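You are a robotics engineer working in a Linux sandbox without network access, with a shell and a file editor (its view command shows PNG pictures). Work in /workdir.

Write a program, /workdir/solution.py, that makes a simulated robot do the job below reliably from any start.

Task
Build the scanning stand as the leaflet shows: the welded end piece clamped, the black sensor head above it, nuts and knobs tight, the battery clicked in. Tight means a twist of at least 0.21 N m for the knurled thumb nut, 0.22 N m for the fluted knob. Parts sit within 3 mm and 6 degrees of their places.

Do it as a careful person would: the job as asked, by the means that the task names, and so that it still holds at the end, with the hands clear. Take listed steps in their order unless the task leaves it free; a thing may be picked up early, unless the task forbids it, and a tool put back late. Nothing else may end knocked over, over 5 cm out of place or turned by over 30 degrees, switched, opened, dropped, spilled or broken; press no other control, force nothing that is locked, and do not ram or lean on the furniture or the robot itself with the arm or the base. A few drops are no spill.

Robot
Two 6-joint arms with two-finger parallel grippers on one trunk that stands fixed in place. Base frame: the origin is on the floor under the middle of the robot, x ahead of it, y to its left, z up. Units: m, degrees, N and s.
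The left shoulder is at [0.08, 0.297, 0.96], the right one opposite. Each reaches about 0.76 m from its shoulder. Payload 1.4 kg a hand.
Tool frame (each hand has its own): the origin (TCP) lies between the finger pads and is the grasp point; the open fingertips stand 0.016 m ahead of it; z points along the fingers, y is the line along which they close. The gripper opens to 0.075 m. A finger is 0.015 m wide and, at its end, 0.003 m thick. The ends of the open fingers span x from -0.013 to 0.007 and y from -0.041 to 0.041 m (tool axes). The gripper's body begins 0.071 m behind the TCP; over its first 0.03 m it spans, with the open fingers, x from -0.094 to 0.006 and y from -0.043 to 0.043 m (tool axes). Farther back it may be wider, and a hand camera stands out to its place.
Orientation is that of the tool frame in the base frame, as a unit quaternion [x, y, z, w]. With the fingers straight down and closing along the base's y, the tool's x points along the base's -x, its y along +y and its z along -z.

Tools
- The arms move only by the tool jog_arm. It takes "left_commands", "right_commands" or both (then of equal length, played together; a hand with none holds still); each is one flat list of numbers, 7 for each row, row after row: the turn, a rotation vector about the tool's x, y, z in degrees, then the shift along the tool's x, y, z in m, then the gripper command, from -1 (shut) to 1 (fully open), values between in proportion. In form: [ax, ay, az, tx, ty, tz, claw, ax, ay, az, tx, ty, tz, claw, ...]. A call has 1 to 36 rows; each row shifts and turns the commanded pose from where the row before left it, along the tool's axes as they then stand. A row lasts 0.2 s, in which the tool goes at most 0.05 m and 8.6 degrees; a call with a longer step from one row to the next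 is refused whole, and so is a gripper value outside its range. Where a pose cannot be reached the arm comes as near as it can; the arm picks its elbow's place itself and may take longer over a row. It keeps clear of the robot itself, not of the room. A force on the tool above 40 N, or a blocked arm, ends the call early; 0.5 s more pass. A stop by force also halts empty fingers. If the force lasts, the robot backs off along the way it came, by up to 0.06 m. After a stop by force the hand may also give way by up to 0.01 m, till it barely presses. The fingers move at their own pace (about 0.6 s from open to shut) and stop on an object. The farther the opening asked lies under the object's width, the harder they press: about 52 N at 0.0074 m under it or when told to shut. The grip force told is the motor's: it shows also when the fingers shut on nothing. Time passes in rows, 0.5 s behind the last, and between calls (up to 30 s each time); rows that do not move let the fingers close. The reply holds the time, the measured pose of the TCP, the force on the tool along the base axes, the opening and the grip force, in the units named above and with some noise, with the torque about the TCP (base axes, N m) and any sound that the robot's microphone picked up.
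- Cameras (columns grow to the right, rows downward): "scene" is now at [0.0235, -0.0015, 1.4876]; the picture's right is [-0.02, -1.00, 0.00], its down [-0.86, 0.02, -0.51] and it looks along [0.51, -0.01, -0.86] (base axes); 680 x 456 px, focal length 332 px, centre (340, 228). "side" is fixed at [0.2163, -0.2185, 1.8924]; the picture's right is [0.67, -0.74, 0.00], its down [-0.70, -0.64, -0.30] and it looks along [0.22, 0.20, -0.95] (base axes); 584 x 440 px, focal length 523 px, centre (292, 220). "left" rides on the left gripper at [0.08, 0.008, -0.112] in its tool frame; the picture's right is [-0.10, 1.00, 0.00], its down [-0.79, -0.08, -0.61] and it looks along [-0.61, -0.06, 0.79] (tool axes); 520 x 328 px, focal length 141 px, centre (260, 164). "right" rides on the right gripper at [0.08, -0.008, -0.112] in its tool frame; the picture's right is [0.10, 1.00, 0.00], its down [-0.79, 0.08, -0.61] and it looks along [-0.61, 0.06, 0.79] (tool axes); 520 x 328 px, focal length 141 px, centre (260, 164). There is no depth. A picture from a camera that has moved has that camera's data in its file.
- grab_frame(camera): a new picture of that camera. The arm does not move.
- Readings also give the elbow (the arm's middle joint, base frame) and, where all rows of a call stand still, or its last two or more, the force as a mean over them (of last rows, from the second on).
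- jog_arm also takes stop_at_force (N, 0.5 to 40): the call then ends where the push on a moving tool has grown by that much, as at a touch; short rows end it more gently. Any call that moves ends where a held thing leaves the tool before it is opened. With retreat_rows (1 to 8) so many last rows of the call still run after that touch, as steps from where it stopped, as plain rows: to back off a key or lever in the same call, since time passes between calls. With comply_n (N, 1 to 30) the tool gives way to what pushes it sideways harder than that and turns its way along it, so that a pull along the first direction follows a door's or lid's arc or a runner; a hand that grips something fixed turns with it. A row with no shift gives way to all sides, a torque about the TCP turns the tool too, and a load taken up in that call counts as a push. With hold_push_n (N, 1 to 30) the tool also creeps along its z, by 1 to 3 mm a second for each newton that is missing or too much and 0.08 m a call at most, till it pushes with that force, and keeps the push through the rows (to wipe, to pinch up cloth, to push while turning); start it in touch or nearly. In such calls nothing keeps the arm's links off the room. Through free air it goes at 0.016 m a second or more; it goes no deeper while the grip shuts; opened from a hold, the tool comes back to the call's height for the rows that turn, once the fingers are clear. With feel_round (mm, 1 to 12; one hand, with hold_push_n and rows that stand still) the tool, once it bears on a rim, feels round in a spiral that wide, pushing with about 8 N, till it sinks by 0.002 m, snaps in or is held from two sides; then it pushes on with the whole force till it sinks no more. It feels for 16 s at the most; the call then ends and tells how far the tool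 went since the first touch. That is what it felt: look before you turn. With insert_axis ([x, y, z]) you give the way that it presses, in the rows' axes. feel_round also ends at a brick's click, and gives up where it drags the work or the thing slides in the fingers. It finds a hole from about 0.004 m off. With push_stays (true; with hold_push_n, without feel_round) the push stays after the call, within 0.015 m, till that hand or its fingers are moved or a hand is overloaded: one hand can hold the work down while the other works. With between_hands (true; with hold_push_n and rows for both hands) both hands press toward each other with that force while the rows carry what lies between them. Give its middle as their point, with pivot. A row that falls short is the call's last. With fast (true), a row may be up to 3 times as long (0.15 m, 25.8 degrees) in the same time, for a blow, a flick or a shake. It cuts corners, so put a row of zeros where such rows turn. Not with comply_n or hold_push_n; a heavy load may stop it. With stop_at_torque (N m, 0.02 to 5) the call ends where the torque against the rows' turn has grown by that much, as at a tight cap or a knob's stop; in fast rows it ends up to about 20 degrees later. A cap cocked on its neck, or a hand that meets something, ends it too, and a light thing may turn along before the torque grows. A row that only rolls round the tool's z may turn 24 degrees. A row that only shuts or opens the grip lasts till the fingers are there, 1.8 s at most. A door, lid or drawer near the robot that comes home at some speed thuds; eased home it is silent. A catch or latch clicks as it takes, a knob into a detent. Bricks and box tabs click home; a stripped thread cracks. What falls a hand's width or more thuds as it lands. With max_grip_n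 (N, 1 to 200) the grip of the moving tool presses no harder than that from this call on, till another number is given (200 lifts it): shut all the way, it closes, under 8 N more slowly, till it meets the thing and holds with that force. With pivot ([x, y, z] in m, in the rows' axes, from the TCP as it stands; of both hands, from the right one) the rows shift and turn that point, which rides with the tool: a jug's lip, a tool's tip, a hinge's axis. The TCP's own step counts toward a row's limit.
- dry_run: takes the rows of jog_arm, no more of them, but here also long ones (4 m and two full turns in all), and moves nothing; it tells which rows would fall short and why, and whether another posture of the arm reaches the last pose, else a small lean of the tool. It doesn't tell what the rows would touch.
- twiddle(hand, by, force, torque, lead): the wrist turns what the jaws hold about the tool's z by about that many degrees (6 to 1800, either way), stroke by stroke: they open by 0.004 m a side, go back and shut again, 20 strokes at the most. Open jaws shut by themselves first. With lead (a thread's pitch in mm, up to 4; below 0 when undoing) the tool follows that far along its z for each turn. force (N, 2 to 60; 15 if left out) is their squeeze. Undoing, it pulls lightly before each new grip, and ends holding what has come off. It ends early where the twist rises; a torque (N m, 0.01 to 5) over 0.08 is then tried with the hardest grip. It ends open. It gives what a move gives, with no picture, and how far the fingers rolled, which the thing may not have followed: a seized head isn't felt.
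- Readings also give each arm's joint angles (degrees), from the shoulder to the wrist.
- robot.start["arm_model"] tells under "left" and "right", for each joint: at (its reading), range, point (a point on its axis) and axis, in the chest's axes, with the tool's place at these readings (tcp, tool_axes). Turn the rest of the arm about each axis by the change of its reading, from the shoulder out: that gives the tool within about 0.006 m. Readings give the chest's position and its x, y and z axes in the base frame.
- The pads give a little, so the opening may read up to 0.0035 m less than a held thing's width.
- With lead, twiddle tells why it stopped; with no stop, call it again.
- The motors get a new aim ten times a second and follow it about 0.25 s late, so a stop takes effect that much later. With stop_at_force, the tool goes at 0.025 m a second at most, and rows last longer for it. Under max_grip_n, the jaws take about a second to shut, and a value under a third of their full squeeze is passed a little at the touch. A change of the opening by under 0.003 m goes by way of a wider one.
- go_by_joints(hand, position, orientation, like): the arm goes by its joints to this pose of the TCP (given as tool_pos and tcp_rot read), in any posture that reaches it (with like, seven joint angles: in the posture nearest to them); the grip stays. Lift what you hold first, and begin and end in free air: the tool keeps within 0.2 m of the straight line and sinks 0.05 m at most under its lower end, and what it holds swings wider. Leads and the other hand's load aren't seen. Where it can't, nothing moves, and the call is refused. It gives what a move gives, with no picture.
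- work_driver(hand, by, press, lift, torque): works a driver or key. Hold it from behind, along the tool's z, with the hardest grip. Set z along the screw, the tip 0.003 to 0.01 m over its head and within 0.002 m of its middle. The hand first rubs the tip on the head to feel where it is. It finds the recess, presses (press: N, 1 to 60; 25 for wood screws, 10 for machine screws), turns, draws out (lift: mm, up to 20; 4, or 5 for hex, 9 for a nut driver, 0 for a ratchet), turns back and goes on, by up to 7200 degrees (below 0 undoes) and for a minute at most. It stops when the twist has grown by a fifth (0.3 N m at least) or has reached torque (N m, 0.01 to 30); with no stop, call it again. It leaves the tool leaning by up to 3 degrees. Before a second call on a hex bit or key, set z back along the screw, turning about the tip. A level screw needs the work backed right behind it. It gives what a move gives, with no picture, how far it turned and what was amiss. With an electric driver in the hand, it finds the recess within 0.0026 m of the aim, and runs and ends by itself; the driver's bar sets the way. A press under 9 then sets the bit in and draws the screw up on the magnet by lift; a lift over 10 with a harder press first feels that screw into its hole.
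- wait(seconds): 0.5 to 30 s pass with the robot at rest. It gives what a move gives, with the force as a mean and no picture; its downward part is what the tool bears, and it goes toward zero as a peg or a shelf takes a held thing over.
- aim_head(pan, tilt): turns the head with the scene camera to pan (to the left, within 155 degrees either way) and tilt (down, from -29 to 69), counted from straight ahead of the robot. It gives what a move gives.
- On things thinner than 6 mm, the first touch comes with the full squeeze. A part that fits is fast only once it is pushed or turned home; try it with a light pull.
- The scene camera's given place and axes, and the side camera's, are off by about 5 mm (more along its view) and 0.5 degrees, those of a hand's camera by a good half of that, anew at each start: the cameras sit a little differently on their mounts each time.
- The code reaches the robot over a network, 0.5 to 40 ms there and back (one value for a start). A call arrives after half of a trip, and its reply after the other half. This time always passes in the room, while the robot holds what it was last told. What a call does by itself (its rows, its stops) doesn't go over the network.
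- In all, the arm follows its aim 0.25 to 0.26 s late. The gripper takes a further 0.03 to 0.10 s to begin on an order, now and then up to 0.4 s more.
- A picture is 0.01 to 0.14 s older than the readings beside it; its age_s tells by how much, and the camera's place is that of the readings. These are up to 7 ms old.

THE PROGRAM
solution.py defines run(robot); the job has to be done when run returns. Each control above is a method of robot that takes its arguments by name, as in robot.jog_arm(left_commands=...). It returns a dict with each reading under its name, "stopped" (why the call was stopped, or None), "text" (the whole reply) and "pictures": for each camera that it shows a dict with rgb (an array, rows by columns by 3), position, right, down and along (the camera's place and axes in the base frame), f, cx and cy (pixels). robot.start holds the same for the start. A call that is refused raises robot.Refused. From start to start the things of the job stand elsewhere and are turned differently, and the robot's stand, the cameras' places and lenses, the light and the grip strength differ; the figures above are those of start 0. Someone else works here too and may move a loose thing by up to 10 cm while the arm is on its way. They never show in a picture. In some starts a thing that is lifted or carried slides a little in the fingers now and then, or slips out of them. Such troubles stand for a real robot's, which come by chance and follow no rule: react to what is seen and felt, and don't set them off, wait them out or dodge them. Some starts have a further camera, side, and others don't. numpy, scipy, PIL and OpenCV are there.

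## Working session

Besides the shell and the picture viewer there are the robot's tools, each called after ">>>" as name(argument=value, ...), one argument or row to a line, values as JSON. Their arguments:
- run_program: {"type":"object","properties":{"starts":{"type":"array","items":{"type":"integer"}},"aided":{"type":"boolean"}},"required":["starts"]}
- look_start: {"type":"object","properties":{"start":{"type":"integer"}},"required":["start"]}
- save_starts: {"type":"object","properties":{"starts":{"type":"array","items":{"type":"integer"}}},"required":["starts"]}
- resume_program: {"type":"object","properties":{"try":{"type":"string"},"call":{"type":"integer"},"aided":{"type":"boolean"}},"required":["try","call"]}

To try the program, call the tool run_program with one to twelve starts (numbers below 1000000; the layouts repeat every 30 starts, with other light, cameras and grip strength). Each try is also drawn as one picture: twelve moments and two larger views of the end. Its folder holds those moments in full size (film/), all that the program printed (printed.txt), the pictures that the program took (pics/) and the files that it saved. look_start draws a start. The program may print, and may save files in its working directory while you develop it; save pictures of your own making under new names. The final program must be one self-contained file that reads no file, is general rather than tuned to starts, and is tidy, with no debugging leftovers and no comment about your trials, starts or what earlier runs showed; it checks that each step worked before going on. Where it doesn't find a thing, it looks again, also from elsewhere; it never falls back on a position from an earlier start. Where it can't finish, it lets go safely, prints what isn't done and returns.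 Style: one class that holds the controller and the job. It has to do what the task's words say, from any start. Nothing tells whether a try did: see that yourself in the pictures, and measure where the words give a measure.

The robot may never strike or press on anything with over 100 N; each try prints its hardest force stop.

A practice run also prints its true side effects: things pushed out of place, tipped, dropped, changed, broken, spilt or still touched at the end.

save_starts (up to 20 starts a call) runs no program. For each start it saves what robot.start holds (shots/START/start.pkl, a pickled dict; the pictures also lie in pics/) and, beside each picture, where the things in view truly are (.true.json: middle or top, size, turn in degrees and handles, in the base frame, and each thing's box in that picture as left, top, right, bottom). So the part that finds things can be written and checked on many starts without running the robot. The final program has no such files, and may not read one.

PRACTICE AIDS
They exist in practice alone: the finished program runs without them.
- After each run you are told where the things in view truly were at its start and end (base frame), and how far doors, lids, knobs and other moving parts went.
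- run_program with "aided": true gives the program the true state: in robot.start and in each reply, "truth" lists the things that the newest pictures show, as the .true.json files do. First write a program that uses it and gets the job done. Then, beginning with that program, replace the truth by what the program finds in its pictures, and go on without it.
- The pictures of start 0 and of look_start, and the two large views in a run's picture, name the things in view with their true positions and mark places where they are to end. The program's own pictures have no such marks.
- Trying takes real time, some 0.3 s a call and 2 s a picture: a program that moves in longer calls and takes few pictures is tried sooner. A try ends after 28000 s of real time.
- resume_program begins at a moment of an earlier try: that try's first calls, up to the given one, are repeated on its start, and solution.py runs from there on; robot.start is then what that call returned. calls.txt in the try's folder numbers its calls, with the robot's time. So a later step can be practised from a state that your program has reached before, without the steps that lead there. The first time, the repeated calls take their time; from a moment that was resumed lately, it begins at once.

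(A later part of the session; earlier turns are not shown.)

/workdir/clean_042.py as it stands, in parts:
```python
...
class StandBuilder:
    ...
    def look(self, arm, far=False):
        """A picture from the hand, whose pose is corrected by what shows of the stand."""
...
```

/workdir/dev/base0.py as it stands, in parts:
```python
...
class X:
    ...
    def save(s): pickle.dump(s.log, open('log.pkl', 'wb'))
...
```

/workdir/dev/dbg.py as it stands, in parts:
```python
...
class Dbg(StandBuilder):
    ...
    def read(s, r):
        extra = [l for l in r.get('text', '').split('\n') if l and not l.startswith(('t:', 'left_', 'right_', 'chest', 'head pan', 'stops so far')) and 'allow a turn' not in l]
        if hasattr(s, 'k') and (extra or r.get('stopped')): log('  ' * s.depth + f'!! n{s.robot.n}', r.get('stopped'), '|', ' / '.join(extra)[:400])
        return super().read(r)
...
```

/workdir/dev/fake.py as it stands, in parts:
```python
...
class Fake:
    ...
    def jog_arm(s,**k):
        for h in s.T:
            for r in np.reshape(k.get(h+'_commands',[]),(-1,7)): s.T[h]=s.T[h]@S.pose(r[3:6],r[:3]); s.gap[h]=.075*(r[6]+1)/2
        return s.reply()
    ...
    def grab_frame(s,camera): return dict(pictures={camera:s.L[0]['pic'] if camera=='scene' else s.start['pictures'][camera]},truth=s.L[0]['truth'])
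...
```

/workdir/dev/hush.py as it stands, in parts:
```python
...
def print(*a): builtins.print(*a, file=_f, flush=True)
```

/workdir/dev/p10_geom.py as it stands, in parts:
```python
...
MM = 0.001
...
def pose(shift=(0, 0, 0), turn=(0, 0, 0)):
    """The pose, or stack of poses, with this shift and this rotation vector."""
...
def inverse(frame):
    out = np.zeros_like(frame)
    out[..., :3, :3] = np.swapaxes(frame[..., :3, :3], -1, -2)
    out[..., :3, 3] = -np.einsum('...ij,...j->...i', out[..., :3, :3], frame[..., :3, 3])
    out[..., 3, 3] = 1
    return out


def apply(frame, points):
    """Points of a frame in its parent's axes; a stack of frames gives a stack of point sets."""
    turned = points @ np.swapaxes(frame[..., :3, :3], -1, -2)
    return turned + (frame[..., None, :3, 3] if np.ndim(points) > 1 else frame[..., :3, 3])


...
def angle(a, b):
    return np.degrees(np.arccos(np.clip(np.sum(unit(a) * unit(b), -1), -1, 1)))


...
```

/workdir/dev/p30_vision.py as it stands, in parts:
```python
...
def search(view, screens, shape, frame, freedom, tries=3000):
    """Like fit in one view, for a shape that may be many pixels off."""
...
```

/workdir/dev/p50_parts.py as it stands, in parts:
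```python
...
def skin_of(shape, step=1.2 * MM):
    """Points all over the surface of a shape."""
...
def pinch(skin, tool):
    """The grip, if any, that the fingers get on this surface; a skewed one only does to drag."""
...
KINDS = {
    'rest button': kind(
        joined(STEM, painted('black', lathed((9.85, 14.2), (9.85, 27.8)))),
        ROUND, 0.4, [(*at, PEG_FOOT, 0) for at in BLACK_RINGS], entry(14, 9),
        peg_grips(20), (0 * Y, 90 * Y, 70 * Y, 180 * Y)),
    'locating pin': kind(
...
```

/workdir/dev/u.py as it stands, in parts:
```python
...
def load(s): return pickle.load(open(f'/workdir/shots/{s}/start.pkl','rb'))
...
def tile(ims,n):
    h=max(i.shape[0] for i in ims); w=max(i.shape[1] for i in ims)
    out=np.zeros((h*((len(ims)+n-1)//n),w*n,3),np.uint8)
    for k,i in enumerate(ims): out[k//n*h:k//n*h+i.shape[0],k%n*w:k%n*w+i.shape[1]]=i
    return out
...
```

```bash
cd /workdir; cat dev/p50_parts.py; cat dev/m1.py; cat dev/an65.py
```

```text
# ------------------------------------------------------------------- kit
# The bench's axes have their origin on the table top under the middle of the base plate.

DECK = 22
BLACK_RINGS = [(27, -50), (27, 50), (-27, 0)]
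YELLOW_RINGS = [(-27, -50), (-27, 50)]
WHITE_RINGS = [(62, -100), (-62, 100)]
SPARE_HOLES = [(62, 0), (-62, 0), (62, 100), (-62, -100)]
SCREWS = [(x, y) for x in (-76, 76) for y in (-156, 156)]
UNEVEN = np.array([(*at, 0) for at in BLACK_RINGS + YELLOW_RINGS + WHITE_RINGS + SPARE_HOLES
                   + SCREWS]) * MM

PLATE = joined(
    box(180, 340, 0.5, DECK, step=3),
    *[circle(11.45, DECK, *at) for at in BLACK_RINGS + YELLOW_RINGS + WHITE_RINGS],
    *[circle(5.1, DECK, *at) for at in YELLOW_RINGS + WHITE_RINGS + SPARE_HOLES],
    *[painted('black', box(31.2, 31.2, DECK, 52, y=148 * s), window(18.5, 18.5, 52, y=148 * s),
              *[box(3.8, 13.3, DECK, 29.5, x, 103 * s) for x in (13.8, -13.8)]) for s in SIDES],
    *[lathed((3.8, DECK), (3.8, 64), y=84 * s) for s in SIDES])
TABLE = joined(box(712, 1280, -40, 0, x=124, step=99))
LEAFLET = joined(box(2, 420, 0, 297, x=1, step=3))
LEAFLET_FOOT = joined(moved(box(195, 435, 0, 2, x=97, step=99), spin(Y, -30)))
RACKS = joined(
    box(88.5, 184, 0, 20, -121, 310, step=3),
    box(95, 12, 0, 16.5, 7.5, 371.5), box(95, 12, 0, 16.5, 7.5, 392),
    box(38, 102, 0, 4, 113, 318), *[box(28.5, 28.5, 4, 27, 113, 318 + 32 * s) for s in SIDES],
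    box(12, 180, 0, 4, -156), *[box(70, 12, 0, 14, -156, 90 * s) for s in SIDES])
POST_RACK = pose([(113 * MM, (318 + 32 * s) * MM, 4 * MM) for s in SIDES])
BRIDGE_RACK = pose((-156 * MM, 0, 14 * MM), 90 * Z)

# What has the colour of a part on the plate and the racks without being one.
DARK_MARKS = joined(
    *[lathed((11.5, DECK - 1), (11.5, DECK), x=x, y=y) for x, y in BLACK_RINGS],
    *[lathed((5.5, DECK - 1), (5.5, DECK), x=x, y=y)
      for x, y in YELLOW_RINGS + WHITE_RINGS + SPARE_HOLES + SCREWS
      + [(x, y) for x in (-145, -97) for y in (239, 287, 335, 383)]],
    *[piece for s in SIDES for piece in (box(31.5, 31.5, DECK, 52, y=148 * s),
                                         box(32, 13.5, DECK, 29.5, y=103 * s))],
    box(95, 9, 0, 16.5, 7.5, 382))
YELLOW_MARKS, WHITE_MARKS = (
    joined(*[lathed((11.5, DECK - 1), (11.5, DECK), x=x, y=y) for x, y in rings])
    for rings in (YELLOW_RINGS, WHITE_RINGS))
MARKS = {'black': [DARK_MARKS], 'olive': [DARK_MARKS], 'brass': [YELLOW_MARKS],
         'orange': [YELLOW_MARKS], 'white': [WHITE_MARKS]}
GREYS = ('white', 'steel', 'olive')


def grips(height, width, ways=(0,), xs=(0,), y=0, bite=8, cost=0.0, tilts=range(-63, 73, 9)):
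    """Grips at these points of a part, which the fingertips pass by the bite.

    The hand leans by each of the tilts toward each of the ways.
    """
    return [Record(width=width * MM, cost=cost, point=np.array([x, y, height]) * MM, firm=True,
                   tool=pose(np.array([x, y, height]) * MM, way * Z) @ spin(Y, 180 - tilt)
                   @ pose((MM, 0, (bite - 16) * MM)))
            for x in xs for way in ways for tilt in tilts]


def peg_grips(width):
    """Grips on a peg that stands, lies, or stands on its head."""
    return (grips(25, width, bite=6.5)
            + grips(23, width, bite=2, cost=0.3, tilts=(-54, -45, -36, 36, 45, 54))
            + grips(21, width, bite=4.5, cost=0.3, tilts=(-105, -90, -75, 75, 90, 105, 180))
            + grips(6, 10, bite=2, cost=0.5, tilts=(-135, -126, -120, 120, 126, 135))
            + grips(4, 10, bite=2, cost=1, tilts=(-90, -75, 75, 90)))


def skin_of(shape, step=1.2 * MM):
    """Points all over the surface of a shape."""
    low, high = shape.points.min(0), shape.points.max(0)
    points = corners_of(*[np.arange(a + 1e-4, b, step) for a, b in zip(low, high)])
    outside = np.min([(points @ one.planes[:, :3].T + one.planes[:, 3]).max(1)
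                      for one in shape.solids], 0)
    return np.r_[points[(outside < 0) & (outside > -step)], shape.edges[:, :3]]


def pinch(skin, tool):
    """The grip, if any, that the fingers get on this surface; a skewed one only does to drag."""
    points = apply(inverse(tool), skin)
    least = np.interp(-points[:, 2], -FINGER[:, 0] * MM, FINGER[:, 1] * MM)
    inside = np.min([points[:, 0] - least, 6.5 * MM - points[:, 0], 0.016 - points[:, 2]], 0)
    inner, outer = points[inside > 2.5 * MM], points[inside > -MM]
    if len(inner) < 10:
        return None
    ends = np.array([inner[s * inner[:, 1] > (s * inner[:, 1]).max() - MM].mean(0) for s in SIDES])
    width, middle, span = np.ptp(outer[:, 1]), ends.mean(0), np.ptp(inner[:, 1])
    if not 0.01 < width < min(0.062, span + 1.5 * MM) or angle(ends[0] - ends[1], Y) > 25:
        return None
    near = points[np.linalg.norm((points - middle)[:, ::2], axis=1) < 0.012]
    rocked = unit(Y + np.array([lean * axis for lean in (0.14, 0.4) for axis in (X, -X, Z, -Z)]))
    skewed = np.ptp(near @ rocked.T, axis=0).min() < np.ptp(near[:, 1]) - 0.8 * MM
    return Record(width=width, point=apply(tool, middle), tool=tool @ pose(middle[1] * Y),
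                  cost=1.3 + 2 * skewed + (width - span) / MM + abs(middle[2] - 0.005) / 0.01,
                  firm=not skewed)


def entry(depth, lean=0, tip=(0, 0, 0), ways=range(0, 360, 30), thread=0):
    """How a part enters its seat: its tip meets the mouth at this depth above its end place.

    It is stroked over the mouth along one of the ways, leaning so that its low edge catches:
    forward for a peg, backward for a hole.
    """
    return Record(depth=depth * MM, lean=lean, tip=np.array(tip) * MM, thread=thread * MM,
                  ways=spin(Z, np.array(ways))[:, :3, 0])


def kind(shape, folds, weight, seats, entry, grips, rests=(0 * Y,)):
    """A sort of part.

    It looks alike so many times in a turn, and comes to rest tipped by the given rotation vectors.
    """
    tipped = pose(turn=rests)
    grips = [grip for grip in grips
             for balls in [hand_balls(0, round(grip.width / MM) + 8)]
             if room(apply(grip.tool, balls[:, :3]), balls[:, 3], [(shape, ORIGIN)]) > 0]
    coloured = [one for one in shape.solids if one.colour]
    patch = np.average([one.middle for one in coloured], 0, [one.half.prod() for one in coloured])
    return Record(shape=shape, twins=spin(Z, np.arange(folds) * 360 / folds), round=folds == ROUND,
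                  colour=coloured[0].colour, patch=patch, grips=grips,
                  rests=shifted(tipped, -apply(tipped, shape.points).min(1) * Z), weight=weight,
                  seats=[pose(np.array(seat[:3]) * MM, seat[3] * Z) for seat in seats],
                  **vars(entry))


ROUND = 24
PEG_FOOT = DECK - 14
STEM = lathed((4.8, 0), (4.8, 14))
BOTH_WAYS, ACROSS, DIAGONALS = (0, 180), (90, 270), (45, 135, 225, 315)
FROM_BELOW = (-144, -135, -126, 126, 135, 144, 180)
PEGS = ('rest button', 'locating pin', 'reference target')
CARRIERS = ('sensor bridge', 'black sensor head')

# The parts in the leaflet's order.
KINDS = {
    'rest button': kind(
        joined(STEM, painted('black', lathed((9.85, 14.2), (9.85, 27.8)))),
        ROUND, 0.4, [(*at, PEG_FOOT, 0) for at in BLACK_RINGS], entry(14, 9),
        peg_grips(20), (0 * Y, 90 * Y, 70 * Y, 180 * Y)),
    'locating pin': kind(
        painted('brass', STEM, lathed((7.9, 14.2), (7.9, 27.6)),
                lathed((3.9, 27.6), (3.9, 34), (1.8, 41))),
        ROUND, 0.4, [(*at, PEG_FOOT, 0) for at in YELLOW_RINGS], entry(14, 9),
        peg_grips(16), (0 * Y, 90 * Y)),
    'welded end piece': kind(
        painted('olive', box(130, 80, 0, 2.8), *[circle(4.4, 2.8, 50 * s, -27) for s in SIDES],
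                box(56, 45, 2.8, 42.6, y=9.5), window(50, 39, 42.6, y=9.5)),
        1, 4.2, [(0, 0, 36, -90)], entry(13, tip=(0, -27, 0)),
        grips(28, 45, BOTH_WAYS, y=9.5, bite=12) + grips(28, 56, ACROSS, y=9.5, bite=12, cost=0.5)),
    'strap clamp': kind(
        painted('red', box(10, 22, 0, 16.8, x=-22), circle(4.5, 27, -3),
                solid(np.r_[corners_of((-27, 16), (-11, 11), (16.8, 27)),
                            corners_of((27,), (-8.9, 8.9), (16.8, 22.5))])),
        1, 1, [(0, -81, DECK, 90), (0, 81, DECK, -90)], entry(25, -8, (-3, 0, 17)),
        grips(22, 22, BOTH_WAYS, (-8,)) + grips(25, 22, BOTH_WAYS, (-8,), bite=6, cost=0.3),
        (21 * Y, 0 * Y, 90 * X, -90 * X, 180 * X)),
    'knurled thumb nut': kind(
        painted('brass', lathed((10.5, 0), (10.5, 5.3)), lathed((13.7, 5.3), (13.7, 16)),
                circle(4.15, 16), circle(4.15, 0, normal=-Z)),
        ROUND, 0.6, [(0, -84, 49, 0), (0, 84, 49, 0)], entry(7.5, -8, thread=7.5),
        grips(11, 27) + grips(11, 27, bite=5, cost=0.3)
        + grips(9, 27, bite=2, cost=1, tilts=FROM_BELOW), (0 * Y, 90 * Y, 180 * Y)),
    'reference target': kind(
        joined(STEM, lathed((4.2, 26), (4.2, 34)),
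               painted('white', lathed((7.8, 14.3), (7.8, 26)), ball(12, 44))),
        ROUND, 0.4, [(*at, PEG_FOOT, 0) for at in WHITE_RINGS], entry(14, 9),
        grips(44, 24, tilts=range(-135, 136, 9)), (0 * Y, 81 * Y, 48 * Y)),
    'square post': kind(
        joined(painted('steel', box(18, 18, 0, 152)), lathed((3.8, 152), (3.8, 173))),
        4, 1.5, [(0, -148, DECK, 0), (0, 148, DECK, 0)], entry(30, 5, ways=DIAGONALS),
        grips(135, 18, bite=16) + grips(100, 18, bite=16), (0 * Y, 90 * Y)),
    'sensor bridge': kind(
        painted('blue', box(324, 56, 0, 8, step=3), circle(18, 8),
                *[joined(box(4.2, 40, 8, 16, 44 * s), circle(4.3, 8, 148 * s)) for s in SIDES]),
        2, 3.7, [(0, 0, 174, 90)], entry(21, -8, ways=ACROSS),
        grips(4, 56, bite=12) + grips(6, 56, bite=5, cost=1)
        + grips(4, 56, xs=(-25, 25), bite=12, cost=3)
        + grips(15, 4, (90,), (-44, 44), bite=1.5, cost=3.5)),
    'fluted knob': kind(
        painted('black', lathed((8.4, 0), (8.4, 7.7)), circle(4.2, 0, normal=-Z),
                lathed((16.5, 7.7), (16.5, 18), (11.5, 20.2), (3, 22))),
        ROUND, 0.3, [(0, -148, 182, 0), (0, 148, 182, 0)], entry(6, -8, thread=7),
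        grips(13, 33, bite=9) + grips(13, 33, bite=5, cost=0.3)
        + grips(12, 33, bite=3, cost=1, tilts=FROM_BELOW), (0 * Y, 90 * Y, 38 * Y, 180 * Y)),
    'black sensor head': kind(
        joined(lathed((15, 0), (15, 22)), box(80, 49.5, 22, 31),
               painted('black', box(78, 49, 31, 73), box(51.2, 38.7, 73, 80.5),
                       window(45.2, 33, 80.5))),
        2, 3, [(0, 0, 160, 90)], entry(22),
        grips(55, 50, bite=14) + grips(65, 50, bite=9, cost=0.5)
        + grips(62, 50, xs=(-20, 20), bite=14, cost=2) + grips(82, 51, (90,), bite=4, cost=4)
        + grips(48, 50, xs=(-15, 15), cost=1, tilts=(-135, -117, -90, 90, 117, 135))
        + grips(77, 51, (90,), bite=3, cost=4, tilts=(-75, -60, -45, 45, 60, 75)),
        (0 * Y, 90 * Y, 90 * X, 180 * X)),
    'battery': kind(
        joined(painted('orange', box(43.6, 31.3, 0.5, 27.5)),
               *[box(32, 0.2, 12, 24, y=15.7 * s) for s in SIDES]),
        2, 0.6, [(0, 0, 234.5, 90)], entry(6, 5, ways=DIAGONALS),
        grips(21, 32, bite=10) + grips(21, 44, (90,), bite=10) + grips(22, 32, cost=0.3)
        + grips(22, 44, (90,), cost=0.3)
        + grips(11, 44, (90,), cost=1, tilts=FROM_BELOW),
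        (0 * Y, 90 * X, 90 * Y, 180 * X)),
}

import glob,pickle,time,u,sys
exec(''.join(open(f).read() for f in sorted(glob.glob('/workdir/dev/p[0-9]*.py'))))
np.set_printoptions(precision=2,suppress=True,linewidth=200,floatmode='fixed',sign=' ')
_s=open('/workdir/dev/m0.py').read(); exec(_s[_s.index('def overlay'):_s.index('def locate')]+_s[_s.index('def sharp'):])
def six(T): return np.r_[T[:3,3]*1e3,turn_between(ORIGIN,T)]
def bench(s):
    P=[t for t in u.truth(s%30) if t['name']=='square post']; return np.array([round(P[0]['centre'][0]-.595,2)+.482,round(min(p['centre'][1] for p in P)-.286,2),.74])
def readlog(run):
    out=[]
    with open(f'/workdir/runs/{run}/log.pkl','rb') as f:
        while True:
            try: d=pickle.load(f)
            except Exception: break
            out.append(Record(**d))
    return out
def full(r):
    v=Record(**vars(r)); v.rgb=cv2.imdecode(r.png,1).astype(np.float32); v.floor=np.float32(.15*v.rgb.mean()+1); v.fields={}
    v.arms=[fixarm(a) for a in r.arms]
    if r.cam in('left','right'): v.arm=v.arms[r.cam=='right']; v.hand=arm_bodies(v.arm)[-1]
    return v
_full=full
def full(r):
    v=_full(r); v.colours=None; v.same=True
    v.robot=[b for a in v.arms for b in (arm_bodies(a) if a.name!=r.cam else arm_bodies(a)[-1:])]
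    return v
def mock(l):
    s=StandBuilder.__new__(StandBuilder); s.parts=[]; s.lost={}; s.fixtures=[(TABLE,ORIGIN),(PLATE,ORIGIN),(RACKS,ORIGIN),(LEAFLET,l.leaflet),(LEAFLET_FOOT,l.leaflet)]; s.chance=np.random.default_rng(0)
    s.arms=[fixarm(a) for a in l.arms]; s.trunk=[(TRUNK,s.arms[0].foot@inverse(s.arms[0].stand))]; return s
def mid(p): return apply(p.pose,p.kind.shape.middle)
def truths(L,s):
    T=[]
    for l in L:
        for t in l.truth:
            n=[k for k in KINDS if k.split()[-1] in t['name']]
            if n and all(np.linalg.norm(np.array(t['centre'])-o['centre'])>.008 for o in T): T.append({**t,'name':n[0],'c':np.array(t['centre'])-bench(s)})
    return T
def fixarm(a):
    a=Record(**{**a,'part':None})
    if a.errors.ndim==2: a.errors=np.r_[a.errors[:6].ravel(),0]; a.posture=posture(a,a.tool)
    return a
def ideal(s,c=0.,short=0.):
    b=StandBuilder.__new__(StandBuilder); b.parts=[]; b.lost={}; b.chance=np.random.default_rng(0); W=pose(-bench(s))
    b.fixtures=[(TABLE,ORIGIN),(PLATE,ORIGIN),(RACKS,ORIGIN),(LEAFLET,pose((.2,0,0),30*Y))]; b.trunk=[(TRUNK,W)]
    b.arms=[b.new_arm('left',1),b.new_arm('right',-1)]
    for a in b.arms:
        a.foot=W@a.stand; a.errors=0*USUAL; a.errors[6]=c; a.errors[SHORT]=short; a.joints=np.array([48*a.side,-3,9,-42,0,0.]); a.sides=np.zeros(6); a.gap=.075; b.locate(a)
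    return b
def restored(path):
    s=StandBuilder.__new__(StandBuilder); vars(s).update(pickle.load(open(path,'rb')))
    for p in s.parts: p.kind=KINDS[p.name]
    return s
# replays the inspections of these runs
exec(open('m1.py').read())
import re
np.set_printoptions(precision=1)
def one(run):
    T=open(run+'/out.txt').read().split('\n'); run=run.split('/')[-1]; L=readlog(run); B=bench(int(run.split('t')[-1])); out=[]
    for i,l in enumerate(T):
        m=re.match(r' *inspect n\d+ t\d+ (.*)',l)
        if not m or not re.search(sys.argv[1],m[1]) or 'look#' not in T[i+2] or 'look#' not in T[i+1]: continue
        ks=[int(re.search(r'look#(\d+)',x)[1]) for x in T[i+1:i+3]]; name=m[1]
        s=mock(L[ks[1]]); s.lost={}; s.parts=[Record(name=n,kind=KINDS[n],pose=F,seat=st,score=1,berthed=False) for n,F,st in L[ks[1]].parts]
        V=[full(L[k]) for k in ks]; s.close_views=lambda *a: V
        P=[p for p in s.loose(name)]
        if not P: continue
        p=min(P,key=lambda p:sum(angle(mid(p)-v.pose[:3,3],v.pose[:3,2]-.3*v.pose[:3,1]) for v in V))
        c=[np.array(t['centre'])-B for k in ks for t in L[k].truth if t['name']==name]
        if not c: continue
        c=min(c,key=lambda c:np.linalg.norm(c-mid(p)))
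        if np.linalg.norm(c-mid(p))>.03: continue
        try: p=s.inspect(p); e=(c-mid(p))*1e3
        except Exception as x: e=np.full(3,99.)
        out.append((name,run,ks,e))
    return out
from multiprocessing import Pool
R=sum(Pool(2).map(one,sorted(sum([glob.glob(f'/workdir/runs/{a}*') for a in sys.argv[2:]],[]))),[])
for n in KINDS:
    E=np.array([r[3] for r in R if r[0]==n and r[3][0]<99])
    if len(E): print(n,len(E),np.median(E,0),E.std(0))
for r in R:
    if np.linalg.norm(r[3])>4.5: print(*r)
```

```bash
cd /workdir; ls runs/042_start131/pics | wc -l; ls runs/042_start131/pics | head -4; sed -n 1,3p runs/042_start131/calls.txt | cut -c1-300; wc -l runs/042_start131/calls.txt; cat dev/u.py | head -40; for r in runs/04[01]*/; do echo $r $(grep -c "not between" $r/printed.txt) $(grep -c "not where" $r/printed.txt); done
```

```text
266
000_left.json
000_left.png
000_right.json
000_right.png
1 0.8 s go_by_joints
2 3.5 s jog_arm
3 4.2 s go_by_joints
509 runs/042_start131/calls.txt
import pickle, json, glob, cv2, numpy as np
def load(s): return pickle.load(open(f'/workdir/shots/{s}/start.pkl','rb'))
def truth(s):
    seen={}
    for f in glob.glob(f'/workdir/shots/{s}/pics/*.true.json'):
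        for t in json.load(open(f))['things']:
            seen[(t['name'],tuple(t.get('centre',t.get('top',[]))))]=t
    return [seen[k] for k in sorted(seen)]
def proj(p,X):
    d=np.asarray(X)-p['position']; z=d@p['along']
    return np.stack([p['cx']+p['f']*(d@p['right'])/z,p['cy']+p['f']*(d@p['down'])/z],-1)
def ray(p,u,v):
    d=np.array(p['along'])+np.array(p['right'])*(u-p['cx'])/p['f']+np.array(p['down'])*(v-p['cy'])/p['f']
    return d/np.linalg.norm(d)
def back(p,u,v,z):
    d=ray(p,u,v); return np.array(p['position'])+d*(z-p['position'][2])/d[2]
def ortho(p,z,x0=0.2,x1=0.9,y0=-0.7,y1=0.7,res=0.002):
    xs=np.arange(x1,x0,-res); ys=np.arange(y1,y0,-res)
    X=np.stack([*np.meshgrid(xs,ys,indexing='ij'),np.full((len(xs),len(ys)),z)],-1)
    uv=proj(p,X).astype(np.float32)-0.5
    return cv2.remap(p['rgb'],uv[...,0],uv[...,1],cv2.INTER_CUBIC)
def save(n,im,k=1):
    if k!=1: im=cv2.resize(im,None,fx=k,fy=k,interpolation=cv2.INTER_CUBIC)
    cv2.imwrite(f'/workdir/v/{n}.png',im[...,::-1] if im.ndim==3 else im)
def tile(ims,n):
    h=max(i.shape[0] for i in ims); w=max(i.shape[1] for i in ims)
    out=np.zeros((h*((len(ims)+n-1)//n),w*n,3),np.uint8)
    for k,i in enumerate(ims): out[k//n*h:k//n*h+i.shape[0],k%n*w:k%n*w+i.shape[1]]=i
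    return out
def look(p,target,half,n=400):
    """virtual upright view toward target; half = half width in m at the target's distance"""
    a=np.array(target,float)-p['position']; d=np.linalg.norm(a); a/=d
    r=np.cross(a,[0,0,1.]); r/=np.linalg.norm(r); dn=np.cross(a,r)
    t=(np.arange(n)+.5-n/2)/(n/2)*half
    X=np.array(target)+t[None,:,None]*r+t[:,None,None]*dn
    uv=proj(p,X).astype(np.float32)-0.5
    return cv2.remap(p['rgb'],uv[...,0],uv[...,1],cv2.INTER_CUBIC)
runs/040_start64/ 0 1
runs/041_start101/ 0 0
runs/041_start105/ 0 0
runs/041_start80/ 0 0
runs/041_start81/ 0 0
runs/041_start82/ 0 0
runs/041_start85/ 0 0
runs/041_start87/ 0 0
runs/041_start89/ 0 1
runs/041_start90/ 0 0
runs/041_start94/ 0 0
runs/041_start96/ 1 1
runs/041_start97/ 0 0
```

View /workdir/runs/042_start131/film.png

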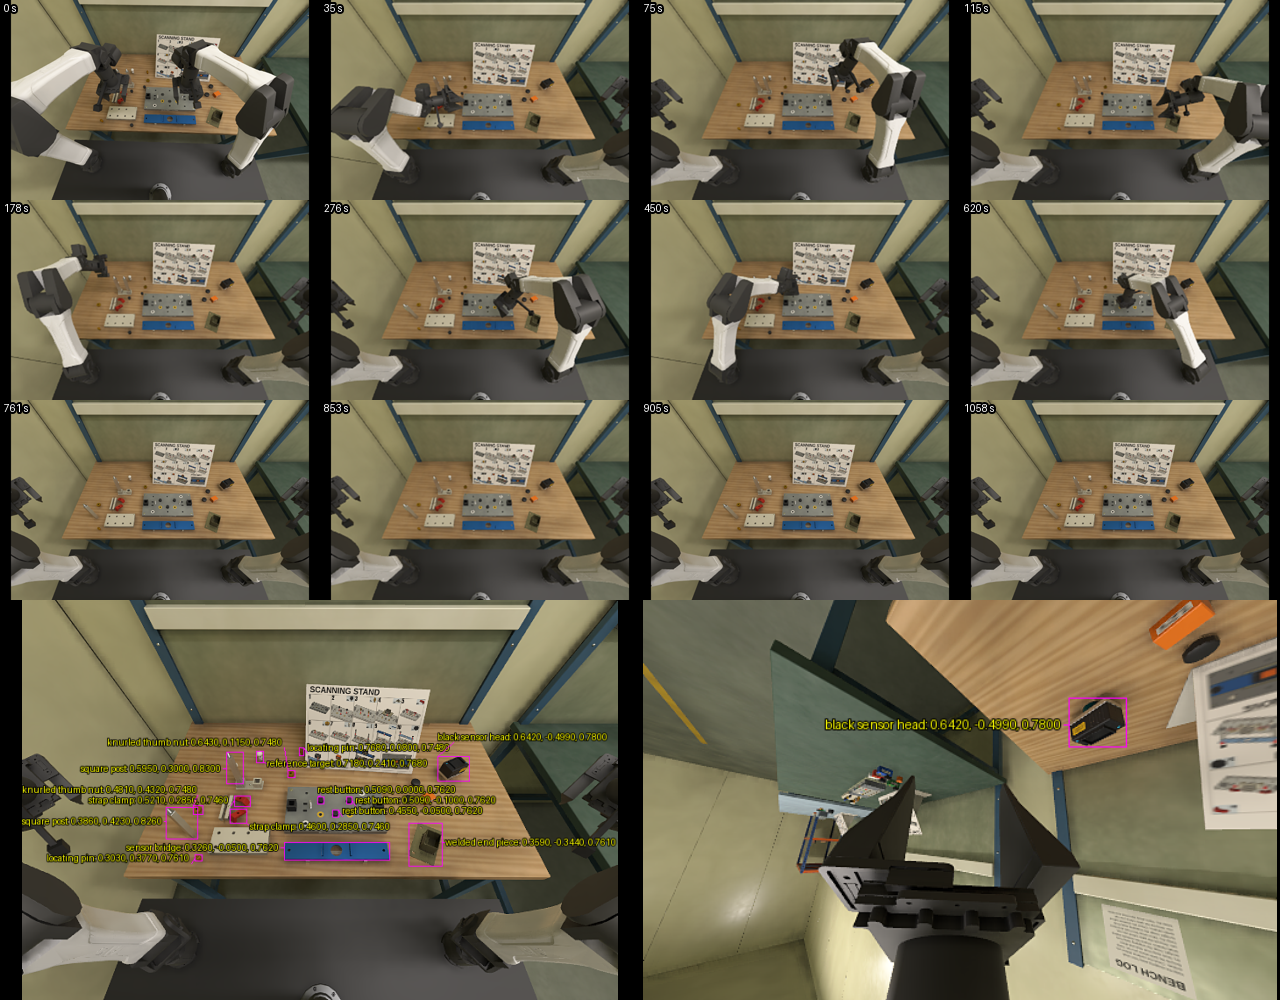

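```bash
cd /workdir; awk '$2>405 && $2<500' runs/042_start131/calls.txt | tr '\n' ';' | cut -c1-1500; echo; python3 - <<'E'
import json,glob
for f in sorted(glob.glob('/workdir/runs/042_start131/pics/*.json')):
    d=json.load(open(f))
    if 405<d.get('t',0)<500 or f.endswith('001_scene.json'): print(f[-16:],d if f.endswith('001_scene.json') else d.get('t'))
print(d)
E
ls runs/042_start131/pics/*.png | xargs -n1 basename | tr '\n' ' '
```

```text
168 408.9 s jog_arm;169 409.8 s go_by_joints;170 414.1 s jog_arm;171 414.2 s grab_frame;172 414.9 s go_by_joints;173 417.2 s jog_arm;174 417.3 s grab_frame;175 418.8 s go_by_joints;176 422.1 s jog_arm;177 422.1 s grab_frame;178 422.9 s go_by_joints;179 426.2 s jog_arm;180 426.2 s grab_frame;181 441.7 s go_by_joints;182 443.8 s jog_arm;183 443.8 s grab_frame;184 444.6 s go_by_joints;185 449.9 s jog_arm;186 449.9 s grab_frame;187 462.4 s go_by_joints;188 464.5 s jog_arm;189 464.5 s grab_frame;190 465.3 s go_by_joints;191 468.2 s jog_arm;192 468.2 s grab_frame;193 470.6 s go_by_joints;194 475.8 s jog_arm;195 475.8 s grab_frame;196 477.0 s jog_arm;197 477.0 s grab_frame;198 478.1 s jog_arm;199 479.2 s jog_arm;200 480.7 s jog_arm;201 480.7 s grab_frame;202 481.5 s go_by_joints;203 487.4 s jog_arm;204 487.4 s grab_frame;205 488.6 s jog_arm;206 489.7 s jog_arm;207 489.7 s grab_frame;208 490.9 s jog_arm;209 491.9 s jog_arm;210 492.8 s jog_arm;211 493.7 s jog_arm;212 494.8 s jog_arm;213 495.9 s jog_arm;214 497.1 s jog_arm;215 498.2 s jog_arm;216 499.3 s jog_arm;

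{'position': [0.7055, 0.2247, 0.8849], 'right': [0.5891, -0.2433, 0.7706], 'down': [-0.7834, -0.4057, 0.4707], 'along': [0.1981, -0.881, -0.4296], 'f': 141.2, 'cx': 260.0, 'cy': 164.0, 'age_s': 0.04}
000_left.png 000_right.png 000_scene.png 000_side.png 007_scene.png 008_scene.png 012_left.png 016_left.png 020_left.png 024_left.png 028_left.png 032_left.png 036_left.png 042_right.png 046_right.png 051_right.png 055_right.png 059_right.png 063_right.png 067_right.png 071_scene.png 074_right.png 078_right.png 084_left.png 087_left.png 091_left.png 094_left.png 098_left.png 101_left.png 105_left.png 109_left.png 113_left.png 115_left.png 119_left.png 123_left.png 132_scene.png 135_right.png 138_right.png 142_right.png 145_right.png 148_right.png 151_right.png 155_right.png 158_right.png 161_right.png 165_right.png 168_scene.png 171_left.png 174_left.png 180_right.png 183_right.png 186_right.png 190_right.png 193_right.png 196_right.png 202_left.png 205_left.png 208_left.png 212_left.png 215_left.png 219_left.png 222_left.png 225_left.png 229_left.png 231_left.png 235_left.png 238_left.png 241_left.png 260_left.png 265_left.png 268_left.png 271_left.png 275_left.png 277_left.png 281_left.png 284_left.png 287_left.png 303_left.png 308_left.png 311_left.png 314_left.png 321_right.png 323_right.png 329_right.png 332_right.png 335_right.png 356_right.png 361_right.png 366_left.png 369_left.png 373_left.png 375_left.png 385_scene.png 388_left.png 391_left.png 394_left.png 397_left.png 404_left.png 407_left.png 413_left.png 416_left.png 423_scene.png 426_left.png 429_left.png 432_left.png 435_left.png 442_scene.png 445_left.png 448_left.png 451_left.png 454_left.png 461_scene.png 465_left.png 468_left.png 471_left.png 474_left.png 481_scene.png 485_left.png 488_left.png 491_left.png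 494_left.png 501_left.png 504_left.png 510_left.png 513_left.png 519_left.png 522_left.png 528_left.png 532_left.png 538_left.png 541_left.png 547_left.png 550_left.png 
```

```bash
cd /workdir/dev; rm -f ../v/*; PYTHONPATH=.:$PYTHONPATH python3 - <<'E'
import cv2,u
ims=[cv2.resize(cv2.imread(f'/workdir/runs/042_start131/pics/{n}.png')[...,::-1],None,fx=1.5,fy=1.5,interpolation=cv2.INTER_CUBIC) for n in '366_left 369_left 373_left 375_left 388_left 391_left'.split()]
u.save('a',u.tile(ims,2))
E
grep -n -A14 "^33[0-9] " ../runs/042_start131/calls.txt | cut -d: -f2 | cut -d- -f2| tr '\n' ';'
```

```text
330 651.4 s grab_frame;331 662.6 s go_by_joints;332 666.7 s jog_arm;333 666.8 s grab_frame;334 668.2 s jog_arm;335 668.2 s grab_frame;336 669.2 s jog_arm;337 670.1 s jog_arm;338 671.1 s jog_arm;339 672.2 s jog_arm;340 673.1 s jog_arm;341 675.0 s jog_arm;342 676.1 s jog_arm;343 676.9 s go_by_joints;344 682.2 s jog_arm;345 682.2 s grab_frame;346 683.6 s go_by_joints;347 688.9 s jog_arm;348 688.9 s grab_frame;349 689.7 s go_by_joints;350 696.2 s jog_arm;351 696.2 s grab_frame;352 708.0 s go_by_joints;353 710.3 s jog_arm;
```

View /workdir/v/a.png

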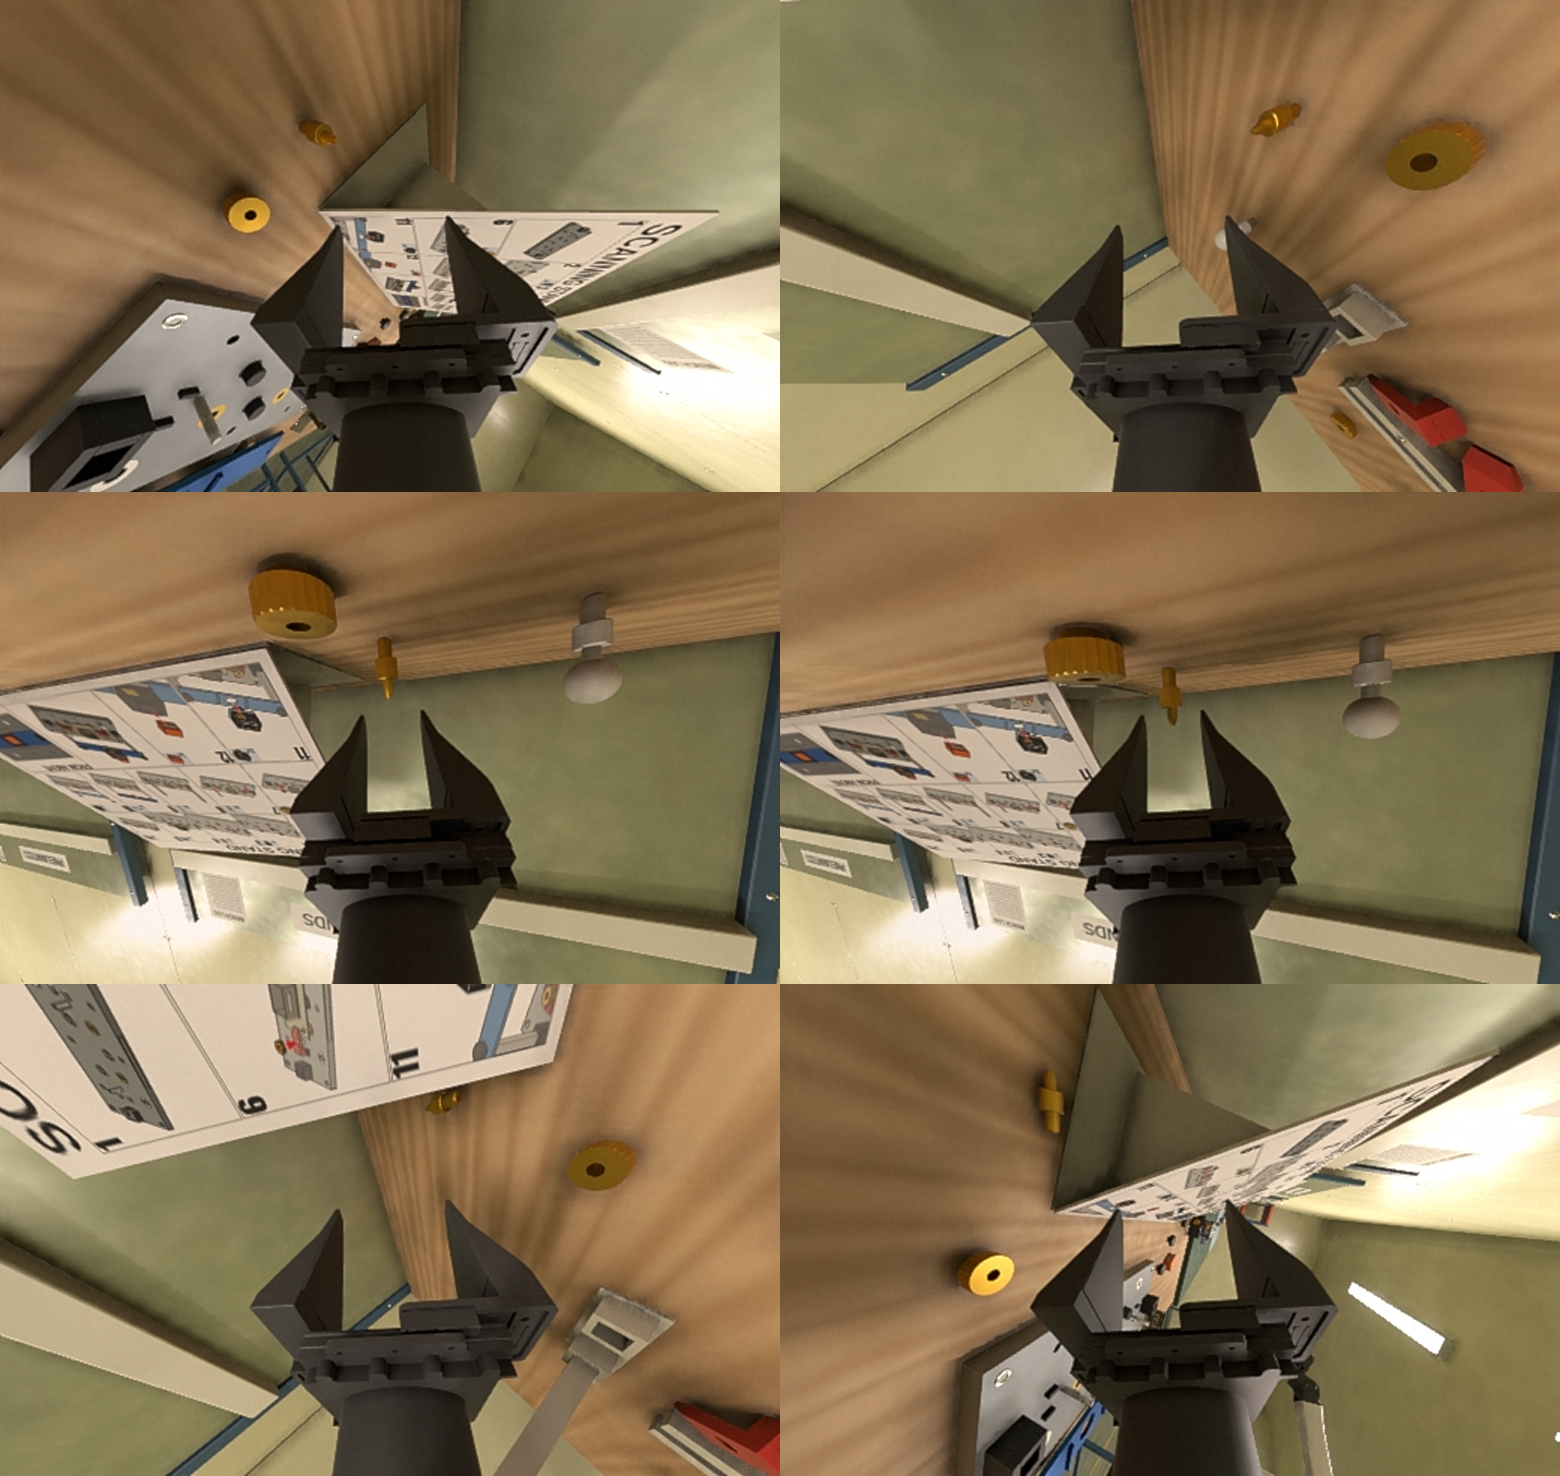

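```bash
cd /workdir; cat > solution.py <<'E'
def run(robot):
    print(robot.start['text'][:700])
    r=robot.grab_frame(camera='left')
    print([t['centre'] for t in r['truth'] if 'pin' in t['name']])
    r=robot.grab_frame(camera='side')
    for c in (-0.3,-0.45):
        r=robot.jog_arm(left_commands=[0,0,0,0,0,0,c]*2)
    r=robot.grab_frame(camera='left')
    r=robot.grab_frame(camera='side')
    r=robot.jog_arm(left_commands=[0,0,0,0,0,0,-1]*2,max_grip_n=4)
    print(r['left_finger_gap'])
    r=robot.grab_frame(camera='left')
    print([t['centre'] for t in r['truth'] if 'pin' in t['name']])
    r=robot.grab_frame(camera='side')
E
```

```text
(no output)
```

>>> resume_program(
  try="042_start131",
  call=338,
  aided=true,
)

```text
start 131: the program ran to its end; ended at 675 s after 9 calls; force stops 0; side effects: ss pin0 is still touched; picture: runs/044_start131/film.png
truly, at the start (base frame, m): rest button middle [0.279, 0.184, 0.754], turned -52.0 degrees; rest button middle [0.532, 0.222, 0.754], turned 129.0 degrees; rest button middle [0.573, 0.134, 0.754], turned -43.0 degrees; locating pin middle [0.721, 0.125, 0.761], turned 139.0 degrees; locating pin middle [0.303, 0.377, 0.761], turned 177.0 degrees; reference target middle [0.718, 0.241, 0.768], turned 66.0 degrees; reference target middle [0.656, 0.327, 0.768], turned 79.0 degrees; welded end piece middle [0.359, -0.344, 0.761], turned 154.0 degrees; strap clamp middle [0.46, 0.285, 0.746], turned 142.0 degrees; strap clamp middle [0.521, 0.285, 0.746], turned -119.0 degrees; square post middle [0.595, 0.3, 0.83], turned -90.0 degrees; square post middle [0.595, 0.236, 0.83], turned -90.0 degrees; sensor bridge middle [0.326, -0.05, 0.762], turned -90.0 degrees; black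 sensor head middle [0.642, -0.499, 0.78], turned 115.0 degrees; knurled thumb nut middle [0.481, 0.432, 0.748], turned 105.0 degrees; knurled thumb nut middle [0.643, 0.115, 0.748], turned -117.0 degrees
truly, at the end (base frame, m): rest button middle [0.455, -0.05, 0.762], turned -25.0 degrees; rest button middle [0.509, 0.0, 0.762], turned 41.0 degrees; rest button middle [0.509, -0.1, 0.762], turned -139.0 degrees; locating pin middle [0.721, 0.124, 0.761], turned 139.0 degrees; locating pin middle [0.303, 0.377, 0.761], turned 177.0 degrees; reference target middle [0.718, 0.241, 0.768], turned 66.0 degrees; reference target middle [0.656, 0.327, 0.768], turned 79.0 degrees; welded end piece middle [0.359, -0.344, 0.761], turned 154.0 degrees; strap clamp middle [0.46, 0.285, 0.746], turned 142.0 degrees; strap clamp middle [0.521, 0.285, 0.746], turned -119.0 degrees; square post middle [0.595, 0.3, 0.83], turned -90.0 degrees; square post middle [0.386, 0.423, 0.826], turned -22.0 degrees; sensor bridge middle [0.326, -0.05, 0.762], turned -90.0 degrees; black sensor head middle [0.642, -0.499, 0.78], turned 115.0 degrees; knurled thumb nut middle [0.481, 0.432, 0.748], turned 105.0 degrees; knurled thumb nut middle [0.643, 0.115, 0.748], turned -117.0 degrees
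t: 671.1
left_tool_pos: [0.7314, 0.1323, 0.7464]
left_tcp_rot: [0.106, 0.885, -0.062, 0.448]
left_wrist_force: [-3.4, -0.1, 1.2]
left_moment: [0.0, 0.0, 0.05]
left_finger_gap: 0.0394
left_gripper_force: 0.1
left_joint angles: [13.8, 82.6, 0.0, 37.3, 6.3, 89.3, 0.5]
left_elbow: [0.334, 0.2329, 0.9941]
right_tool_pos: [0.3032, -0.5796, 1.0365]
right_tcp_rot: [0.402, 0.849, -0.13, 0.318]
right_wrist_force: [1.5, -1.6, 1.2]
right_moment: [0.09, 0.04, 0.04]
right_finger_gap: 0.0304
right_gripper_force: 0.1
right_joint angles: [-49.7, -4.7, 0.0, 102.7, 41.9, 88.7, 1.5]
right_elbow: [0.0591, -0.2989, 1.223]
left joints allow a turn about the tool's z of: [120.0, -120.0]
chest position: [-0.0002, -0
[[0.721, 0.125, 0.761], [0.303, 0.377, 0.761]]
0.0148
[[0.721, 0.124, 0.761], [0.303, 0.377, 0.761]]
```

```bash
cd /workdir; cp clean_042.py solution.py; cd dev; rm -f ../v/*; ls ../runs/044_start131/pics/*.png; PYTHONPATH=.:$PYTHONPATH python3 - <<'E'
import cv2,u,glob,json,numpy as np
ims=[]
for f in sorted(glob.glob('/workdir/runs/044_start131/pics/*.png'),key=lambda f:(f.split('_')[-1],f)):
    p=json.load(open(f[:-3]+'json')); p={k:np.array(v) for k,v in p.items()}; p['rgb']=cv2.imread(f)[...,::-1].copy()
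    ims.append(u.look(p,(.721,.125,.761),.06,400))
u.save('a',u.tile(ims[-6:],3))
E
```

```text
../runs/044_start131/pics/383_left.png
../runs/044_start131/pics/384_side.png
../runs/044_start131/pics/387_left.png
../runs/044_start131/pics/388_side.png
../runs/044_start131/pics/390_left.png
../runs/044_start131/pics/391_side.png
```

View /workdir/v/a.png

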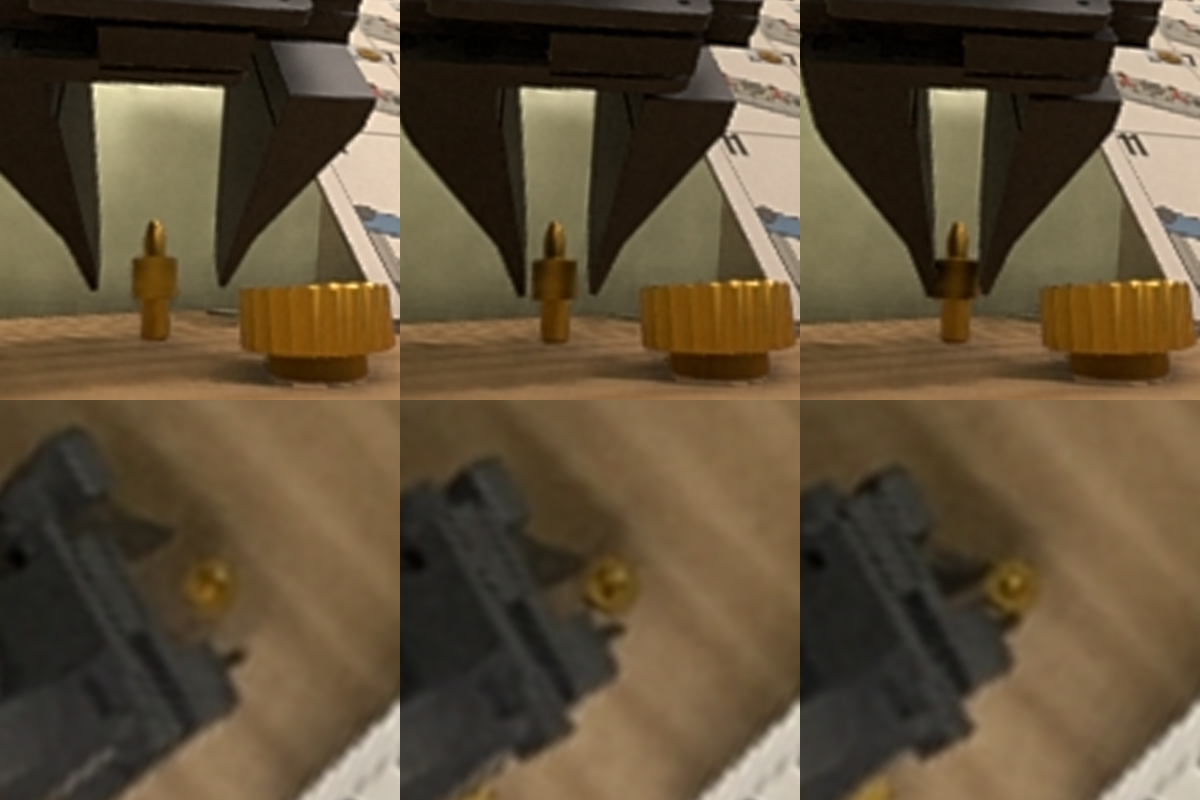

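```bash
cd /workdir/dev; cat > an70.py <<'E'
exec(open('m1.py').read())
import re
SK={n:skin_of(k.shape) for n,k in KINDS.items() if k.round}
R=[];G={}
for f in sorted(glob.glob('/workdir/runs/0[2-4]*/out.txt')):
    T=open(f).read().split('\n')
    for i,l in enumerate(T):
        m=re.match(r'( *)pick n\d+ t\d+ (.*) (left|right) grip\[([^\]]*)\]',l)
        if m and m[2] in SK:
            g=np.array(m[4].split(),float); tool=pose(g[:3]*MM,g[3:])
            p=pinch(SK[m[2]],tool); bite=16-apply(inverse(tool),p.point)[2]*1e3 if p else 0
            me=[x for x in T[:i] if 'measured '+m[2] in x][-1]; P=np.array(re.search(r'\[([^\]]*)\]',me)[1].split(),float); P=pose(P[:3]*MM,P[3:])
            j=i+1
            while j<len(T) and not re.match(r' *(release|recover)',T[j]): j+=1
            bad=[x.split('(')[-1][-28:] for x in T[i:j] if 'RAISED' in x and ('between' in x or 'slipped' in x)]
            R.append((f.split('/')[-2],m[2],len(m[1])>2,round(bite,1),P[2,2]>.9,round(angle((P@tool)[:3,2],-Z)),bad))
        m=re.match(r' *measured (.*?) \[[^\]]*\] ([\d.]+) true-mine \[([^\]]*)\]',l)
        if m and f>'/workdir/runs/035':
            G.setdefault((m[1],np.linalg.norm(np.array(m[3].split(),float))<12),[]).append(float(m[2])-1)
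print(len(R))
for up in (1,0):
  for lo,hi in ((0,3.5),(3.5,4.5),(4.5,6),(6,99)):
    S=[r for r in R if r[4]==up and lo<=r[3]<hi]; print(up,lo,hi,len(S),'fetch',sum(r[2] for r in S),'between',[(r[0],r[1][-4:],r[5]) for r in S if 'between' in str(r[6])],'slip',sum('out of' in str(r[6]) for r in S))
for k in sorted(G): print(k,len(G[k]),np.percentile(G[k],[0,2,10,50,100]))
E
PYTHONPATH=.:$PYTHONPATH python3 an70.py; sed -n '/^def room/,/^def /p' p40_arm.py p20_shapes.py
```

```text
def room(centres, radii, bodies, enough=0.03):
    """For each set of balls, the least distance to these bodies, capped at enough."""
    points = centres.reshape(-1, 3)
    radii = np.broadcast_to(radii, centres.shape[:-1]).ravel()
    free = np.full(len(points), enough)
    for shape, frame in bodies:
        corners = apply(frame, shape.points)
        near = np.arange(len(points))
        for k in (2, 1, 0):
            at, margin = points[near, k], radii[near] + enough
            near = near[(at > corners[:, k].min() - margin) & (at < corners[:, k].max() + margin)]
        local = apply(inverse(frame), points[near])
        for one in shape.solids if len(near) else ():
            off = local - one.middle
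            over = np.abs(off) - one.half
            if one.round:
                over = np.c_[np.hypot(off[:, 0], off[:, 1]) - one.half[0], over[:, 2]]
            distance = np.linalg.norm(over.clip(0, None), axis=1) + over.max(1).clip(None, 0)
            free[near] = np.minimum(free[near], distance - radii[near])
    return free.reshape(centres.shape[:-1]).min(-1)


# ----------------------------------------------------------------- shapes
# A shape is a set of convex solids and a table of edge samples. Each sample holds its place,
# its tangent, the normals of the two faces that meet there, and the length that it stands for.

def edge_samples(start, end, normal_a, normal_b, step=1.5):Traceback (most recent call last):
  File "/workdir/dev/an70.py", line 12, in <module>
    me=[x for x in T[:i] if 'measured '+m[2] in x][-1]; P=np.array(re.search(r'\[([^\]]*)\]',me)[1].split(),float); P=pose(P[:3]*MM,P[3:])
       ~~~~~~~~~~~~~~~~~~~~~~~~~~~~~~~~~~~~~~~~~~~^^^^
IndexError: list index out of range
```

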